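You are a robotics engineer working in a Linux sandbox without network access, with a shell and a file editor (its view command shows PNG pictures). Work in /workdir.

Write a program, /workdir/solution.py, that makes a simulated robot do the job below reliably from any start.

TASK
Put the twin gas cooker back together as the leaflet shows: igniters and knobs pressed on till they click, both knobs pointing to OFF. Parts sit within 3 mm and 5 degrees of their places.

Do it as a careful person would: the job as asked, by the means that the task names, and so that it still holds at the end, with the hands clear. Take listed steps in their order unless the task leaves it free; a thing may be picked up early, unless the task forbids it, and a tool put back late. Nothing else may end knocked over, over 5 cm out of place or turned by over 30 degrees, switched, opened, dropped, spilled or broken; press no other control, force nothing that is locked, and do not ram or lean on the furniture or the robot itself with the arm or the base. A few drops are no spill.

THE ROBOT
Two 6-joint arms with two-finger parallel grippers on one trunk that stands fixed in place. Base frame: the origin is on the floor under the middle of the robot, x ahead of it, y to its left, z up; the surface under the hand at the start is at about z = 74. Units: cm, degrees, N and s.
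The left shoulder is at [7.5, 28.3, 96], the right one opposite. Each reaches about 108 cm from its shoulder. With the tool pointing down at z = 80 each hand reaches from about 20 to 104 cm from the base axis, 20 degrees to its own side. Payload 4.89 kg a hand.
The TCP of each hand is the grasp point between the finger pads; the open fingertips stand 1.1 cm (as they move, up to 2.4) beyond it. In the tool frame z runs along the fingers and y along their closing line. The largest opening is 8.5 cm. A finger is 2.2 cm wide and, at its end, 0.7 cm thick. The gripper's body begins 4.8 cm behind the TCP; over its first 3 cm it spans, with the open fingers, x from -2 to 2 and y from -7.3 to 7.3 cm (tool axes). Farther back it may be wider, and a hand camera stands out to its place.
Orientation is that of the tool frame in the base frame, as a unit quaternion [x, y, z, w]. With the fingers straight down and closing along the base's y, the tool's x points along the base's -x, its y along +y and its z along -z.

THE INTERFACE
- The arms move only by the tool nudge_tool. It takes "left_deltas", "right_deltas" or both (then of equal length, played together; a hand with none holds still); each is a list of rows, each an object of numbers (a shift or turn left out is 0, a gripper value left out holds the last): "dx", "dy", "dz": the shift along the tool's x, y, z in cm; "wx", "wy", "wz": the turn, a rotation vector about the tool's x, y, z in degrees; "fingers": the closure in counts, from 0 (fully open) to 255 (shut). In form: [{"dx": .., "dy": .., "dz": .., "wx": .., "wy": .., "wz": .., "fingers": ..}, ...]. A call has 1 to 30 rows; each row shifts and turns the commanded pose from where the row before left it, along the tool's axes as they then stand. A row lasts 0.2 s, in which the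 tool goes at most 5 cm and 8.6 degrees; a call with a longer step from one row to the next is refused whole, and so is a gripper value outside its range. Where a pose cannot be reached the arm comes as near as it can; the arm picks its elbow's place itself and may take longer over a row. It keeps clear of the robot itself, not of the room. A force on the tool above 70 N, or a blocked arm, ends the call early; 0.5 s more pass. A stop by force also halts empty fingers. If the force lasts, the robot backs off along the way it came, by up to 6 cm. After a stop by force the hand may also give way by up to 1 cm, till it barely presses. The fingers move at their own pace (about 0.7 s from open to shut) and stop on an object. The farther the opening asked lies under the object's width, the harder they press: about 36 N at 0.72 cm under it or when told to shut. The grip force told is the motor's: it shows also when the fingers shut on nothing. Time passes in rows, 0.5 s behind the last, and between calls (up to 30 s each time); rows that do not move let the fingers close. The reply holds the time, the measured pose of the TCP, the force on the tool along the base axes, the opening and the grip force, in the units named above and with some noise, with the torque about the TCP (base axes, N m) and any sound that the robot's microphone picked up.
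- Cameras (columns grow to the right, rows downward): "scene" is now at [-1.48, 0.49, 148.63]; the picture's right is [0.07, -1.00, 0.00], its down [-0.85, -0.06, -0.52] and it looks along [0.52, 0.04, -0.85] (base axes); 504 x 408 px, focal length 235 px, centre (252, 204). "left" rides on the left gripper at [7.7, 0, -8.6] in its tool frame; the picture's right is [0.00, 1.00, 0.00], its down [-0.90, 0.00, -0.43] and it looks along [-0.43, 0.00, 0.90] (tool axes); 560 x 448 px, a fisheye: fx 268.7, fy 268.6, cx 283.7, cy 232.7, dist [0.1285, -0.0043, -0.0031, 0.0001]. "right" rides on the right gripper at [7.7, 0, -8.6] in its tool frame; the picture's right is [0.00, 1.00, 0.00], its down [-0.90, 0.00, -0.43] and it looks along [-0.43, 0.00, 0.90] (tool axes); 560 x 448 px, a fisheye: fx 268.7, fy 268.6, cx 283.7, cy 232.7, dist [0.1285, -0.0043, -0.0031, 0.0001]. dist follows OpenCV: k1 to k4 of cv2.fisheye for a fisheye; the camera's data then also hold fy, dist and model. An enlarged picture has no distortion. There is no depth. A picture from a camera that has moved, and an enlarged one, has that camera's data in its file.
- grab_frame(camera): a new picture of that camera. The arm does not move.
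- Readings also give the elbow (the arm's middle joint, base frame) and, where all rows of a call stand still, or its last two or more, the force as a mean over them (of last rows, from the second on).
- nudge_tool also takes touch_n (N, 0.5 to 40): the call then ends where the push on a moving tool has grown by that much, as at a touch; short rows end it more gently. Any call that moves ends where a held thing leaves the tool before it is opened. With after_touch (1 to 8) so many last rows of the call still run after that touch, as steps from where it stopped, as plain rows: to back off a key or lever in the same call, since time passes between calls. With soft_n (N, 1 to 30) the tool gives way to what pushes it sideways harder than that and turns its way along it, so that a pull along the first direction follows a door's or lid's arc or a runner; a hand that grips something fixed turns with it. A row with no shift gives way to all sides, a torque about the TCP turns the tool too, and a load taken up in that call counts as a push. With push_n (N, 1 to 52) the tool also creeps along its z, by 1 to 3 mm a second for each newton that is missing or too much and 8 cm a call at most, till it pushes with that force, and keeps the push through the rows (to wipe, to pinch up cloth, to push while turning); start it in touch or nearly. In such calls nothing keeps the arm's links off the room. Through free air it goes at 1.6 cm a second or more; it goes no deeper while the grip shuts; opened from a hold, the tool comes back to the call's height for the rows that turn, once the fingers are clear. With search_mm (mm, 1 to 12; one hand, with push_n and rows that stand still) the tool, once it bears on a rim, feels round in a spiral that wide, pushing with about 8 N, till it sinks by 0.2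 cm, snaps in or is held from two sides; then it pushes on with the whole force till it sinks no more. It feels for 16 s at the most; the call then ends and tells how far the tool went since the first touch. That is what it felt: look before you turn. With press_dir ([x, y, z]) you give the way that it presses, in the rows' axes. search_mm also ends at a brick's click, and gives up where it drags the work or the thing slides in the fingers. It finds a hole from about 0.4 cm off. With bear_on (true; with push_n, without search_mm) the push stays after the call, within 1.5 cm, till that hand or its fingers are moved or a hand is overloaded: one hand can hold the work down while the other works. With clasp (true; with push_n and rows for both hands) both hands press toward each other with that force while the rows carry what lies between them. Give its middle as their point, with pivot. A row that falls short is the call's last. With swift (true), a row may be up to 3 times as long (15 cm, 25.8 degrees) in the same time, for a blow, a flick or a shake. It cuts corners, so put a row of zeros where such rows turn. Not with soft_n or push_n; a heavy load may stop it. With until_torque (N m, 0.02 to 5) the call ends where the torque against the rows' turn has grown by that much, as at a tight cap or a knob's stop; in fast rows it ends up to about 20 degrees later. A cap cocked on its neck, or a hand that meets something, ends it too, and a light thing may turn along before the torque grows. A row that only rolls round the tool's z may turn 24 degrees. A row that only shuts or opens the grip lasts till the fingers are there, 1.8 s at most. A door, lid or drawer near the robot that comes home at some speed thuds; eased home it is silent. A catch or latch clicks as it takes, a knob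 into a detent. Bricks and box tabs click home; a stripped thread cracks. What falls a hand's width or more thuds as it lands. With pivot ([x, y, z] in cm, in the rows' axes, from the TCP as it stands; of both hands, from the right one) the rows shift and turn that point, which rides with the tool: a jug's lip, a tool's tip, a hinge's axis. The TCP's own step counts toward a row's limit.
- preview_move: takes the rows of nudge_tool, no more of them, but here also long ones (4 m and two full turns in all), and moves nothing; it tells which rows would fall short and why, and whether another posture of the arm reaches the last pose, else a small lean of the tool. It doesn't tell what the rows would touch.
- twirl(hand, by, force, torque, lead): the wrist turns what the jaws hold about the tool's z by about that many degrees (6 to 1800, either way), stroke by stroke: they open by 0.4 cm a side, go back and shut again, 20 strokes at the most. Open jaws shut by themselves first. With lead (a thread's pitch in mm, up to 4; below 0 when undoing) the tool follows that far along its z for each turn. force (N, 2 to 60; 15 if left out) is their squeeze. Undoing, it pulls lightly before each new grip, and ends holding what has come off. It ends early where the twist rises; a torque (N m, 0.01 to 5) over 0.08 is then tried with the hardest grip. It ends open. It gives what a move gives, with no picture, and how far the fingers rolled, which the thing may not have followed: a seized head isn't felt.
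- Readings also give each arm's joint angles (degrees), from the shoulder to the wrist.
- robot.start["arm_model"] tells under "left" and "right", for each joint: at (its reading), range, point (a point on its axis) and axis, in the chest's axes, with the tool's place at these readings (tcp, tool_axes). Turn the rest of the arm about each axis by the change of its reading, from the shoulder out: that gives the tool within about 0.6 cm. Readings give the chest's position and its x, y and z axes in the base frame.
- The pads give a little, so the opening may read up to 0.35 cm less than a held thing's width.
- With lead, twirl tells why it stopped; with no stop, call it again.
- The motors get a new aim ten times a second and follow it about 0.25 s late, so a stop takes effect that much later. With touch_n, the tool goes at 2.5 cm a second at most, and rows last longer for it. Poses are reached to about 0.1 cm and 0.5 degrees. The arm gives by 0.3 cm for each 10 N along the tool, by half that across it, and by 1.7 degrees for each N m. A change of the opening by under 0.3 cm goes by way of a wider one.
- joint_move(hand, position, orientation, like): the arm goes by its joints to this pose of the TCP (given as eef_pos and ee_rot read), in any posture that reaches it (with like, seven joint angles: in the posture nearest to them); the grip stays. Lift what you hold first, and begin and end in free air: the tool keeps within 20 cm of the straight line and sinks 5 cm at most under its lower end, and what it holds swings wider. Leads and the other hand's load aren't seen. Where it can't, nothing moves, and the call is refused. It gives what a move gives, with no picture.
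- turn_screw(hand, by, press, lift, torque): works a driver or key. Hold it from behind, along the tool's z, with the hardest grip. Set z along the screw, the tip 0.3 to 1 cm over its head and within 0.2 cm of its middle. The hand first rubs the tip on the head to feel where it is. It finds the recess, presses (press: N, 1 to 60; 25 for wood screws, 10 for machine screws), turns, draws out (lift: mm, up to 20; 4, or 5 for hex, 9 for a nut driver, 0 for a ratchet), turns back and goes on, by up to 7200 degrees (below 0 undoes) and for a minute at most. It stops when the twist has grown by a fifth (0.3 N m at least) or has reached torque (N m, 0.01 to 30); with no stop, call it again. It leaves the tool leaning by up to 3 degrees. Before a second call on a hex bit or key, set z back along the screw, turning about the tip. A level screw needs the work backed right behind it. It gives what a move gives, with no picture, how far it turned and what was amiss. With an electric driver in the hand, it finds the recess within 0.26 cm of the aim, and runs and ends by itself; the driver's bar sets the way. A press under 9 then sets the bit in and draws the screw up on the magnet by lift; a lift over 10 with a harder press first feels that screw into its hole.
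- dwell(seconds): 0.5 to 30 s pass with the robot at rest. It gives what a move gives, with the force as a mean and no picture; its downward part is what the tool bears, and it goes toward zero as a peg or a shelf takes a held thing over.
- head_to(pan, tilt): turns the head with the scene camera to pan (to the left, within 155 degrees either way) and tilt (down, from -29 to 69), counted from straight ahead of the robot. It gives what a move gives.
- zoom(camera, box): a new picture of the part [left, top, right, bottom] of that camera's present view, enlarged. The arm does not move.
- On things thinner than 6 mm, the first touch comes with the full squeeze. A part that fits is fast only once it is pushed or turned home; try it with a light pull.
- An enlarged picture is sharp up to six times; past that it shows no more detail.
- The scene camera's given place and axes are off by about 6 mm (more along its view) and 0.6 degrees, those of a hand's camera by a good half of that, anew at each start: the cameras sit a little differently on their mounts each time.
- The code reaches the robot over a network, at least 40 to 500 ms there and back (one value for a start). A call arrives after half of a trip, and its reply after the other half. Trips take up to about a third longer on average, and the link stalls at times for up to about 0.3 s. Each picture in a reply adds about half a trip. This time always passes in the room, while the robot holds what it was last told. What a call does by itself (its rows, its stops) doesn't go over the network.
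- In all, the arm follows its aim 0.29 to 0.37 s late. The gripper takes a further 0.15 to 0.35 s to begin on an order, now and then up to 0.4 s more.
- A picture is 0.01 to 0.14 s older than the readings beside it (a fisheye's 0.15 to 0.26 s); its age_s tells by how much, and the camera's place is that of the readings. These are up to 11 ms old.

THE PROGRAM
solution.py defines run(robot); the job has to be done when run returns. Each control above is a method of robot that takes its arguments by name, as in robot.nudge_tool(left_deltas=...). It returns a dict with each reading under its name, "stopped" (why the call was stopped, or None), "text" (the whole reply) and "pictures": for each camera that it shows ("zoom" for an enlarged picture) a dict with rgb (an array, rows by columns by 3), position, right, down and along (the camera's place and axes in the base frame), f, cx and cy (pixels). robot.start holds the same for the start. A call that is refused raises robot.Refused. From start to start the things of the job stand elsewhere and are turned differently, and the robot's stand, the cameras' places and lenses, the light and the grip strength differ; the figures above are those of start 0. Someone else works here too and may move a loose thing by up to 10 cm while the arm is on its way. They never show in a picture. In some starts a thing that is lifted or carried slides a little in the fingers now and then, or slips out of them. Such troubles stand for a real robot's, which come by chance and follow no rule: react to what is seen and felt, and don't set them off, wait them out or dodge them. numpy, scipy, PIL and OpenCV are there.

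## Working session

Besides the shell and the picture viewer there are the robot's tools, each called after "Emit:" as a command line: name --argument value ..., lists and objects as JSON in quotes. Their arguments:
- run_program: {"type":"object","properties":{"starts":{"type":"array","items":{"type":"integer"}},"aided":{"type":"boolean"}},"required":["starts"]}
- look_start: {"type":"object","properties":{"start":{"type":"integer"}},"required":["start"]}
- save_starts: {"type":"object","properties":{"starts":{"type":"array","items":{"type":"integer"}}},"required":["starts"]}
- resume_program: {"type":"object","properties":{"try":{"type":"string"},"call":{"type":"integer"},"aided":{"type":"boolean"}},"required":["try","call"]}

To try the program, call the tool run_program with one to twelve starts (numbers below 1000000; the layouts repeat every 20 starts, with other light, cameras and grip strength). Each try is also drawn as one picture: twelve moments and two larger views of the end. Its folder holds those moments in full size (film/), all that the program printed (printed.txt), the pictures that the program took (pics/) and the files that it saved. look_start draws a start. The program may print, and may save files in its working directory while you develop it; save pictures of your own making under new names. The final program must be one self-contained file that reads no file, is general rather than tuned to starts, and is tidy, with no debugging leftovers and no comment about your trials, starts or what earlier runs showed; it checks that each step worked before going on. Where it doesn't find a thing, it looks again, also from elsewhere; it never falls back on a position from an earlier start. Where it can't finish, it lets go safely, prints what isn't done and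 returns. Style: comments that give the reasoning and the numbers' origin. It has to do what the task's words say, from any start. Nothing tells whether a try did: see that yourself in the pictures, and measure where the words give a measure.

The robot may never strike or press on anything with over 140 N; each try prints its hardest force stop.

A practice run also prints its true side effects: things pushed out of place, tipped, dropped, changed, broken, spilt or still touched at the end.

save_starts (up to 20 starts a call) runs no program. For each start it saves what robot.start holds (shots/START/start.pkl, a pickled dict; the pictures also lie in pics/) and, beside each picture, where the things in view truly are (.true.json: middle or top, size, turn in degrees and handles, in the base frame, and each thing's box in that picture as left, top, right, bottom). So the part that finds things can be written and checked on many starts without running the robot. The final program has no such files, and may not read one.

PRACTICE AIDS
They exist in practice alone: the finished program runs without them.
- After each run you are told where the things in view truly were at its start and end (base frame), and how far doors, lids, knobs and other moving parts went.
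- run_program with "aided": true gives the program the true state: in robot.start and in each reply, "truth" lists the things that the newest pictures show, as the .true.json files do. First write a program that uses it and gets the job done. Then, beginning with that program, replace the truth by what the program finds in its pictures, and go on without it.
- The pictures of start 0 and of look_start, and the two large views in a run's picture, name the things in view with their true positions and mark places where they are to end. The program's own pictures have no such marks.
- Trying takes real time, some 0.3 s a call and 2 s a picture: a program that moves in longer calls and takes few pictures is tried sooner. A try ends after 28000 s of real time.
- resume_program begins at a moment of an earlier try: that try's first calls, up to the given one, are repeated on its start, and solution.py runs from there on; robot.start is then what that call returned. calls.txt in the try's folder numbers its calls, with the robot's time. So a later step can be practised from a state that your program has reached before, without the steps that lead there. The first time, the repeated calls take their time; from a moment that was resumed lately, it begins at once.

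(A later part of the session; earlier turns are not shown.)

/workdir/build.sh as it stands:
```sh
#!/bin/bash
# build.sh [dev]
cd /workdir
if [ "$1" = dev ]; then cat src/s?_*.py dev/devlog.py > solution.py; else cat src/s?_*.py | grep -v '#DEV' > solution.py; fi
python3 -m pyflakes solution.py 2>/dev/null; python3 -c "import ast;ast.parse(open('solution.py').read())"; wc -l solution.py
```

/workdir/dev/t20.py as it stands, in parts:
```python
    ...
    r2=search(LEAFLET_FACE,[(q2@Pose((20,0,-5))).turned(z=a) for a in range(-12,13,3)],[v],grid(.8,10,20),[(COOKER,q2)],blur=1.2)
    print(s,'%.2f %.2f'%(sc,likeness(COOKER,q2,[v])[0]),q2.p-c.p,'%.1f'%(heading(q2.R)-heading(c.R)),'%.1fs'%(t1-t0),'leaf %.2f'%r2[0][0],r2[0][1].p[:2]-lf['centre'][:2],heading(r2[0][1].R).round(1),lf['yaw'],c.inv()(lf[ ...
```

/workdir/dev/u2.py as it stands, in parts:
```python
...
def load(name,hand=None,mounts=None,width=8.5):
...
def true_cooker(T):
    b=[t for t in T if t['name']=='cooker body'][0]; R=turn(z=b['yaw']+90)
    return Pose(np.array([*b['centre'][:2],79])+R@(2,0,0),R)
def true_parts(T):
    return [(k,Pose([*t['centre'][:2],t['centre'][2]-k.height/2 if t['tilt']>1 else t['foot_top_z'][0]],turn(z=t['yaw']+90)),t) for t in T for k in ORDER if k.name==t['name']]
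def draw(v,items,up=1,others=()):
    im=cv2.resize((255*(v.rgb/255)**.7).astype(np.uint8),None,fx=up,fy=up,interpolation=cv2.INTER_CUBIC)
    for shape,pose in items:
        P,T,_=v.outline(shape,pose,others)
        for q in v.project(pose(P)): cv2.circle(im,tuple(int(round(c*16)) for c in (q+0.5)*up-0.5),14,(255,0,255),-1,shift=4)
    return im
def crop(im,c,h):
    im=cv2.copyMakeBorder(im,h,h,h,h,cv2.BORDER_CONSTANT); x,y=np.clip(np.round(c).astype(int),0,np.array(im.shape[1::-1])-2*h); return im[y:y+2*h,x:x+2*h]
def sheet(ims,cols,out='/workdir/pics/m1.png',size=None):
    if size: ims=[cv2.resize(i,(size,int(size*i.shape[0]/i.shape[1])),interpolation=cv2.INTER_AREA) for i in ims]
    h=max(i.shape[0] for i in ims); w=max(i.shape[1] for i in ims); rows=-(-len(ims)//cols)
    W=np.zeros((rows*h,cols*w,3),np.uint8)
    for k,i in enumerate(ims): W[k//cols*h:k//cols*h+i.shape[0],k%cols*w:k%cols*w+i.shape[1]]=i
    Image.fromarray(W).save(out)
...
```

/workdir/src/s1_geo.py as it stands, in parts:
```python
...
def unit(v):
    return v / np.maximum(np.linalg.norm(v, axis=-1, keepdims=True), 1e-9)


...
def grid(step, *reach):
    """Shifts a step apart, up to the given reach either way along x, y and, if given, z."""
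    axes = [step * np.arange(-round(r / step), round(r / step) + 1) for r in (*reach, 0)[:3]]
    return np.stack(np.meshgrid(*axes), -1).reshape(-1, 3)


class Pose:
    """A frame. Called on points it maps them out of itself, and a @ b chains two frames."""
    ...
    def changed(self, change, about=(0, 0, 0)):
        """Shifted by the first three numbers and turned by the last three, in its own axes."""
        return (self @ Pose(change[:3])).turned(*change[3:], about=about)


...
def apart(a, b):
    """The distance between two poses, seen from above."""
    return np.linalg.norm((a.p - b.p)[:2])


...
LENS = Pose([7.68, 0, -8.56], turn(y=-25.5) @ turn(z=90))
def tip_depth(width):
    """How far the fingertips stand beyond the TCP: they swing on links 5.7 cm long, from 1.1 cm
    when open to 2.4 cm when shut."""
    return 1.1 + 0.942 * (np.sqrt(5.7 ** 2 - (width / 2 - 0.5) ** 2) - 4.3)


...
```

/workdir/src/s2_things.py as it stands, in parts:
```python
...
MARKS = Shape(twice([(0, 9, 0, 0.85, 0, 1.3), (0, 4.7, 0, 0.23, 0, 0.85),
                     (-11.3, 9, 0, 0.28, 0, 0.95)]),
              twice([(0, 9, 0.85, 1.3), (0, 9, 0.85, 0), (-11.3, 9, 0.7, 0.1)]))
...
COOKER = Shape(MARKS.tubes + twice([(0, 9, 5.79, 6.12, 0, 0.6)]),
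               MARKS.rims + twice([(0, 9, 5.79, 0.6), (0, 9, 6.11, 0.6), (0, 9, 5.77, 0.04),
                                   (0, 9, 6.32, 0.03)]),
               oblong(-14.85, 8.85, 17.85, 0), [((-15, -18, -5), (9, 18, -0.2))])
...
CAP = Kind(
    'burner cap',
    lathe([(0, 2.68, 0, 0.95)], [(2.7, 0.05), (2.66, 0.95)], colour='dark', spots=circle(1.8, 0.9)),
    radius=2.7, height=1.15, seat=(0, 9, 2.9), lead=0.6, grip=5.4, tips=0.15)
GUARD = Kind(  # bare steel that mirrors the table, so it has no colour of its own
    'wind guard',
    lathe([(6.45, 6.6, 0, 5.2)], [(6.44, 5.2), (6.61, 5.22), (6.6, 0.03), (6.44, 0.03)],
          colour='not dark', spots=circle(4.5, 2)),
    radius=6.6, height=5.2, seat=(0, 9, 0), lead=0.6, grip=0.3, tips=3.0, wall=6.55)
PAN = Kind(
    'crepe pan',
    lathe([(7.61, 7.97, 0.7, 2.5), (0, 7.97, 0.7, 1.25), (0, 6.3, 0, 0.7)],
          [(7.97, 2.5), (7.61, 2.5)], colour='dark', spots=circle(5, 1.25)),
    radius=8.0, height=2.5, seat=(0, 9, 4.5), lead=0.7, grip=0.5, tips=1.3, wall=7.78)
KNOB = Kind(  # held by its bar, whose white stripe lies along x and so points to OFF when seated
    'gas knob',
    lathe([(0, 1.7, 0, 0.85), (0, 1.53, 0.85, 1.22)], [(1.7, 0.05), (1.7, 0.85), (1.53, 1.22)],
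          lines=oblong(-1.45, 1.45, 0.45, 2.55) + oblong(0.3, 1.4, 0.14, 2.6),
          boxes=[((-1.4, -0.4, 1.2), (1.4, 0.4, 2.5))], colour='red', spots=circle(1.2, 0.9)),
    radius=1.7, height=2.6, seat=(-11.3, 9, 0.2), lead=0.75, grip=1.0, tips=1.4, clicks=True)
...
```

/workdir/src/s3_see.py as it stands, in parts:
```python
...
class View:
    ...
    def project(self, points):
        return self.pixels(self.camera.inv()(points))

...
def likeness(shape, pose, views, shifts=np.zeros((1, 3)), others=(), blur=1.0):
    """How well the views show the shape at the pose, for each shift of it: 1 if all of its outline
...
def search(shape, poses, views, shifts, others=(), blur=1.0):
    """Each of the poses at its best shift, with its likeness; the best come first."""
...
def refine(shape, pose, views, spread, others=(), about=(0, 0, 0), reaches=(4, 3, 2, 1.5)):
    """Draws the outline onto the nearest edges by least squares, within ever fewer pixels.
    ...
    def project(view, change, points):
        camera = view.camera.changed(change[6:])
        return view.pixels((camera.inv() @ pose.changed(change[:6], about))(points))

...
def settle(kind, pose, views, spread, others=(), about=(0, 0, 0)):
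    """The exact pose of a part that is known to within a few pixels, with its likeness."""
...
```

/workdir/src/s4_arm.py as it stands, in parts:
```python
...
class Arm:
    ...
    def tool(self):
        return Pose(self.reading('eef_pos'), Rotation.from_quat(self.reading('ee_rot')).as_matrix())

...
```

View /workdir/runs/018_start400/film.png

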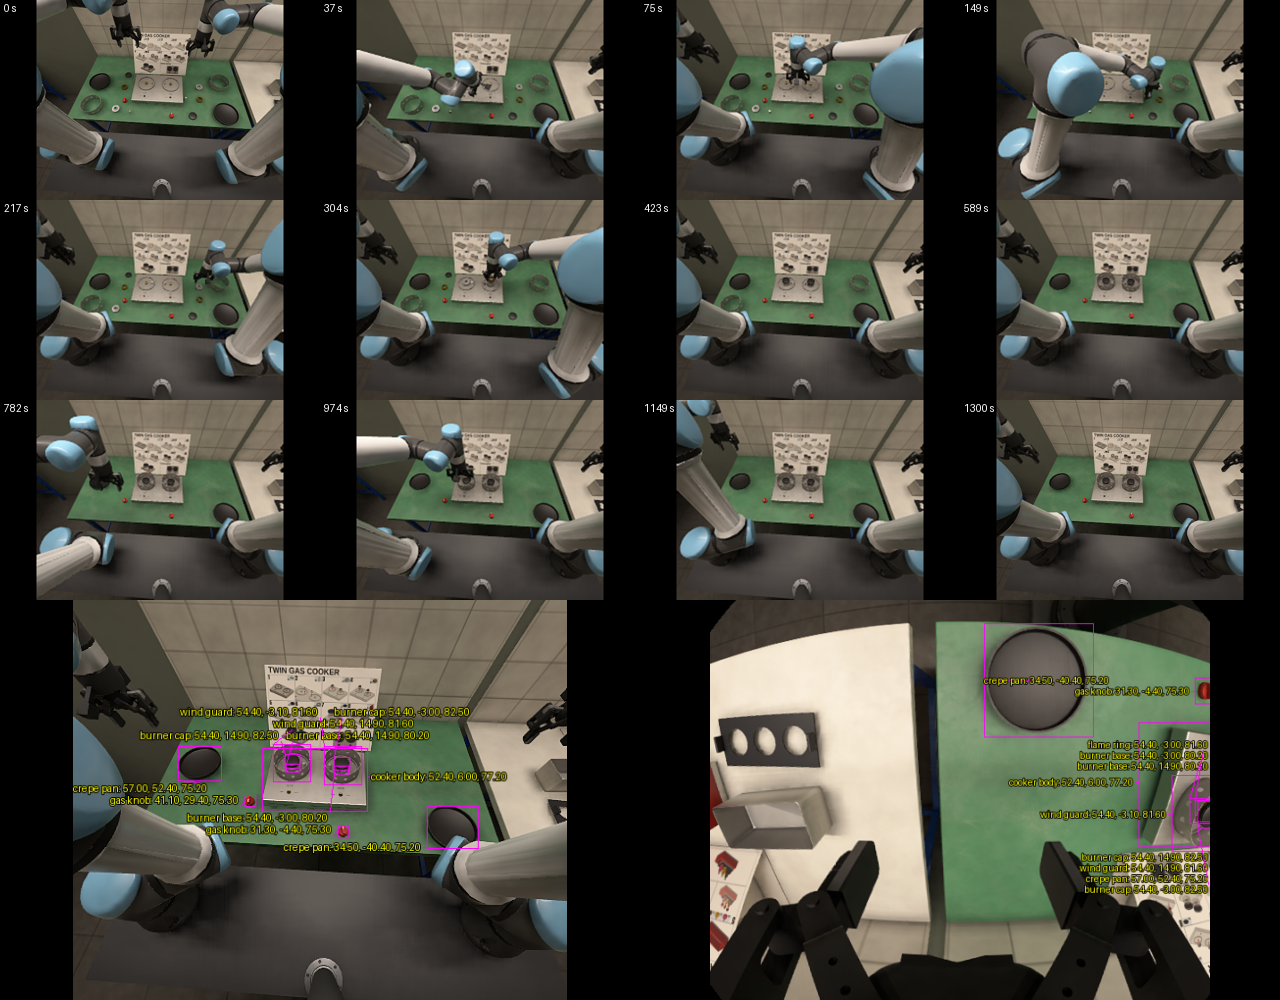

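```bash
cd /workdir && cat runs/018_start400/pics/280_left.json; echo; for s in 400 415 416 418; do echo $s; ls runs/018_start$s/pics/*.png | xargs -n1 basename | sed 's/.png//' | tr '\n' ' ' | cut -c1-1500; echo; done
```

```text
{"position": [44.38, 15.73, 98.51], "right": [0.7081, 0.7061, 0.0093], "down": [0.6363, -0.6437, 0.4252], "along": [0.3062, -0.2951, -0.905], "f": 268.7, "cx": 283.7, "cy": 232.7, "fy": 268.6, "dist": [0.1285, -0.0043, -0.0031, 0.0001], "model": "fisheye", "age_s": 0.187}
400
000_left 000_right 000_scene 007_left 012_left 015_left 019_left 024_left 027_left 032_left 037_right 041_right 044_right 048_right 053_right 056_right 061_right 066_left 070_left 075_right 078_right 083_zoom 091_zoom 092_left 100_zoom 104_zoom 111_zoom 112_left 120_zoom 125_zoom 132_zoom 133_right 141_zoom 145_zoom 152_zoom 153_left 161_zoom 166_zoom 173_zoom 174_right 181_zoom 186_zoom 192_zoom 194_left 201_zoom 205_zoom 211_zoom 212_left 220_zoom 223_zoom 230_zoom 231_left 238_zoom 243_right 247_right 250_right 251_right 259_right 263_left 268_left 271_left 272_left 280_left 284_left 287_left 291_right 295_right 299_left 302_left 307_right 310_right 314_left 317_left 322_right 325_right 330_left 333_left 337_right 340_right 345_left 348_left 352_right 355_right 360_left 363_left 367_right 370_right 375_left 378_left 382_right 385_right 390_left 393_left 397_right 400_right 404_left 407_left 412_right 415_right 419_left 422_left 426_right 430_right 434_left 437_left 441_right 444_right 449_left 452_left 456_right 459_right 463_left 467_left 471_right 474_right 478_left 481_left 485_right 488_right 493_left 496_left 500_right 503_right 507_left 510_left 515_right 518_right 522_left 525_left 529_right 532_right 537_left 540_left 544_right 547_right 551_left 554_left 558_right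 562_right 566_left 569_left 573_right 576_right 580_left 583_left 588_right 591_right 

415
000_left 000_right 000_scene 008_left 012_left 015_left 019_left 023_left 026_left 030_left 035_right 039_right 042_right 046_right 050_right 053_right 057_right 062_left 065_left 070_right 074_right 080_zoom 087_zoom 088_left 096_zoom 100_zoom 107_zoom 108_left 116_zoom 120_zoom 127_zoom 128_right 138_zoom 142_zoom 149_zoom 150_left 1577_left 1581_left 1585_right 1588_right 1592_left 1595_left 1599_right 1603_left 1606_left 1611_right 1614_right 1618_left 1621_left 1625_right 1628_right 162_zoom 1632_left 1635_left 1640_right 1644_left 1647_left 1651_right 1654_right 165_zoom 172_zoom 173_left 180_zoom 185_zoom 192_zoom 193_right 201_zoom 206_zoom 212_zoom 213_left 221_zoom 226_zoom 232_zoom 233_right 243_zoom 248_zoom 254_zoom 255_left 262_zoom 266_zoom 272_zoom 273_left 281_zoom 285_right 289_right 293_right 294_right 301_right 306_left 310_left 313_left 314_left 321_left 325_left 329_left 332_left 333_left 340_left 345_right 349_right 351_right 353_right 354_right 361_right 363_right 364_right 371_right 373_right 374_right 380_right 389_right 394_left 397_left 401_right 404_right 409_left 412_left 416_right 420_left 423_left 428_right 431_right 435_left 438_left 443_right 446_right 450_left 453_left 458_right 462_left 465_left 469_right 473_right 477_zoom 481_left 484_left 489_right 492_right 496_left 499_left 503_right 508_left 511_left 515_right 518_right 521_zoom 527_left 530_left 534_right 537_right 541_left 544_left 549_right 553_left 556_left 560_right 563_right 568

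416
000_left 000_right 000_scene 007_left 011_left 014_left 018_left 022_left 025_left 029_left 035_right 039_right 042_right 046_right 050_right 053_right 057_right 062_left 066_left 071_right 074_right 078_zoom 085_zoom 087_right 095_zoom 100_zoom 107_zoom 108_left 116_zoom 121_zoom 128_zoom 129_right 137_zoom 142_zoom 149_zoom 150_left 157_zoom 162_zoom 169_zoom 170_right 178_zoom 182_zoom 189_zoom 190_left 198_zoom 202_zoom 209_zoom 210_right 218_zoom 222_zoom 229_zoom 230_left 238_zoom 242_left 245_left 249_right 253_right 257_left 261_left 265_right 268_right 273_left 276_left 280_right 283_right 289_left 292_left 296_right 299_right 304_left 307_left 311_right 314_right 319_left 322_left 326_right 329_right 334_left 337_left 341_right 344_right 349_left 352_left 356_right 359_right 364_left 367_left 371_right 374_right 379_left 382_left 386_right 389_right 393_left 397_left 401_right 404_right 408_left 411_left 416_right 419_right 423_left 426_left 430_right 434_right 438_left 441_left 445_right 448_right 453_left 456_left 460_right 463_right 468_left 471_left 475_right 478_right 482_left 485_left 489_right 492_right 497_left 500_left 504_right 507_right 511_left 514_left 519_right 522_right 526_left 529_left 533_right 536_right 541_left 544_left 548_right 551_right 

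418
000_left 000_right 000_scene 007_left 011_left 014_left 018_left 021_left 025_left 029_left 034_right 037_right 041_right 045_right 048_right 052_right 056_right 061_left 064_left 069_right 073_right 077_zoom 085_zoom 086_right 094_zoom 099_zoom 106_zoom 107_left 115_zoom 120_zoom 127_zoom 128_right 136_zoom 141_zoom 148_zoom 149_left 157_zoom 161_zoom 168_zoom 169_right 177_zoom 182_zoom 188_zoom 189_left 197_zoom 202_zoom 208_zoom 209_right 217_zoom 221_zoom 228_zoom 229_left 236_zoom 241_right 245_right 248_right 249_right 257_right 261_left 266_left 269_left 270_left 277_left 282_right 286_right 288_right 290_right 291_right 300_right 305_left 309_left 311_left 314_left 315_left 324_left 327_zoom 333_zoom 334_left 342_zoom 345_zoom 352_zoom 353_left 361_zoom 365_left 368_left 372_right 376_right 380_left 384_left 388_right 391_right 395_left 399_left 403_right 406_right 411_left 414_left 418_right 421_right 425_left 429_left 433_right 436_right 440_left 443_left 448_right 451_right 455_left 458_left 463_right 466_right 470_left 473_left 477_right 481_right 485_left 488_left 492_right 495_right 500_left 503_left 507_right 510_right 514_left 517_left 522_right 525_right 529_left 532_left 536_right 539_right 544_left 547_left 551_right 554_right 558_left 561_left 565_right 568_right 573_left 576_left 580_right 583_right 587_left 590_left 595_right 598_right 602_left 605_left 609_right 612_right 616_left 620_left 624_right 627_right 631_left 634_left 638_right 641_right 646_l
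```

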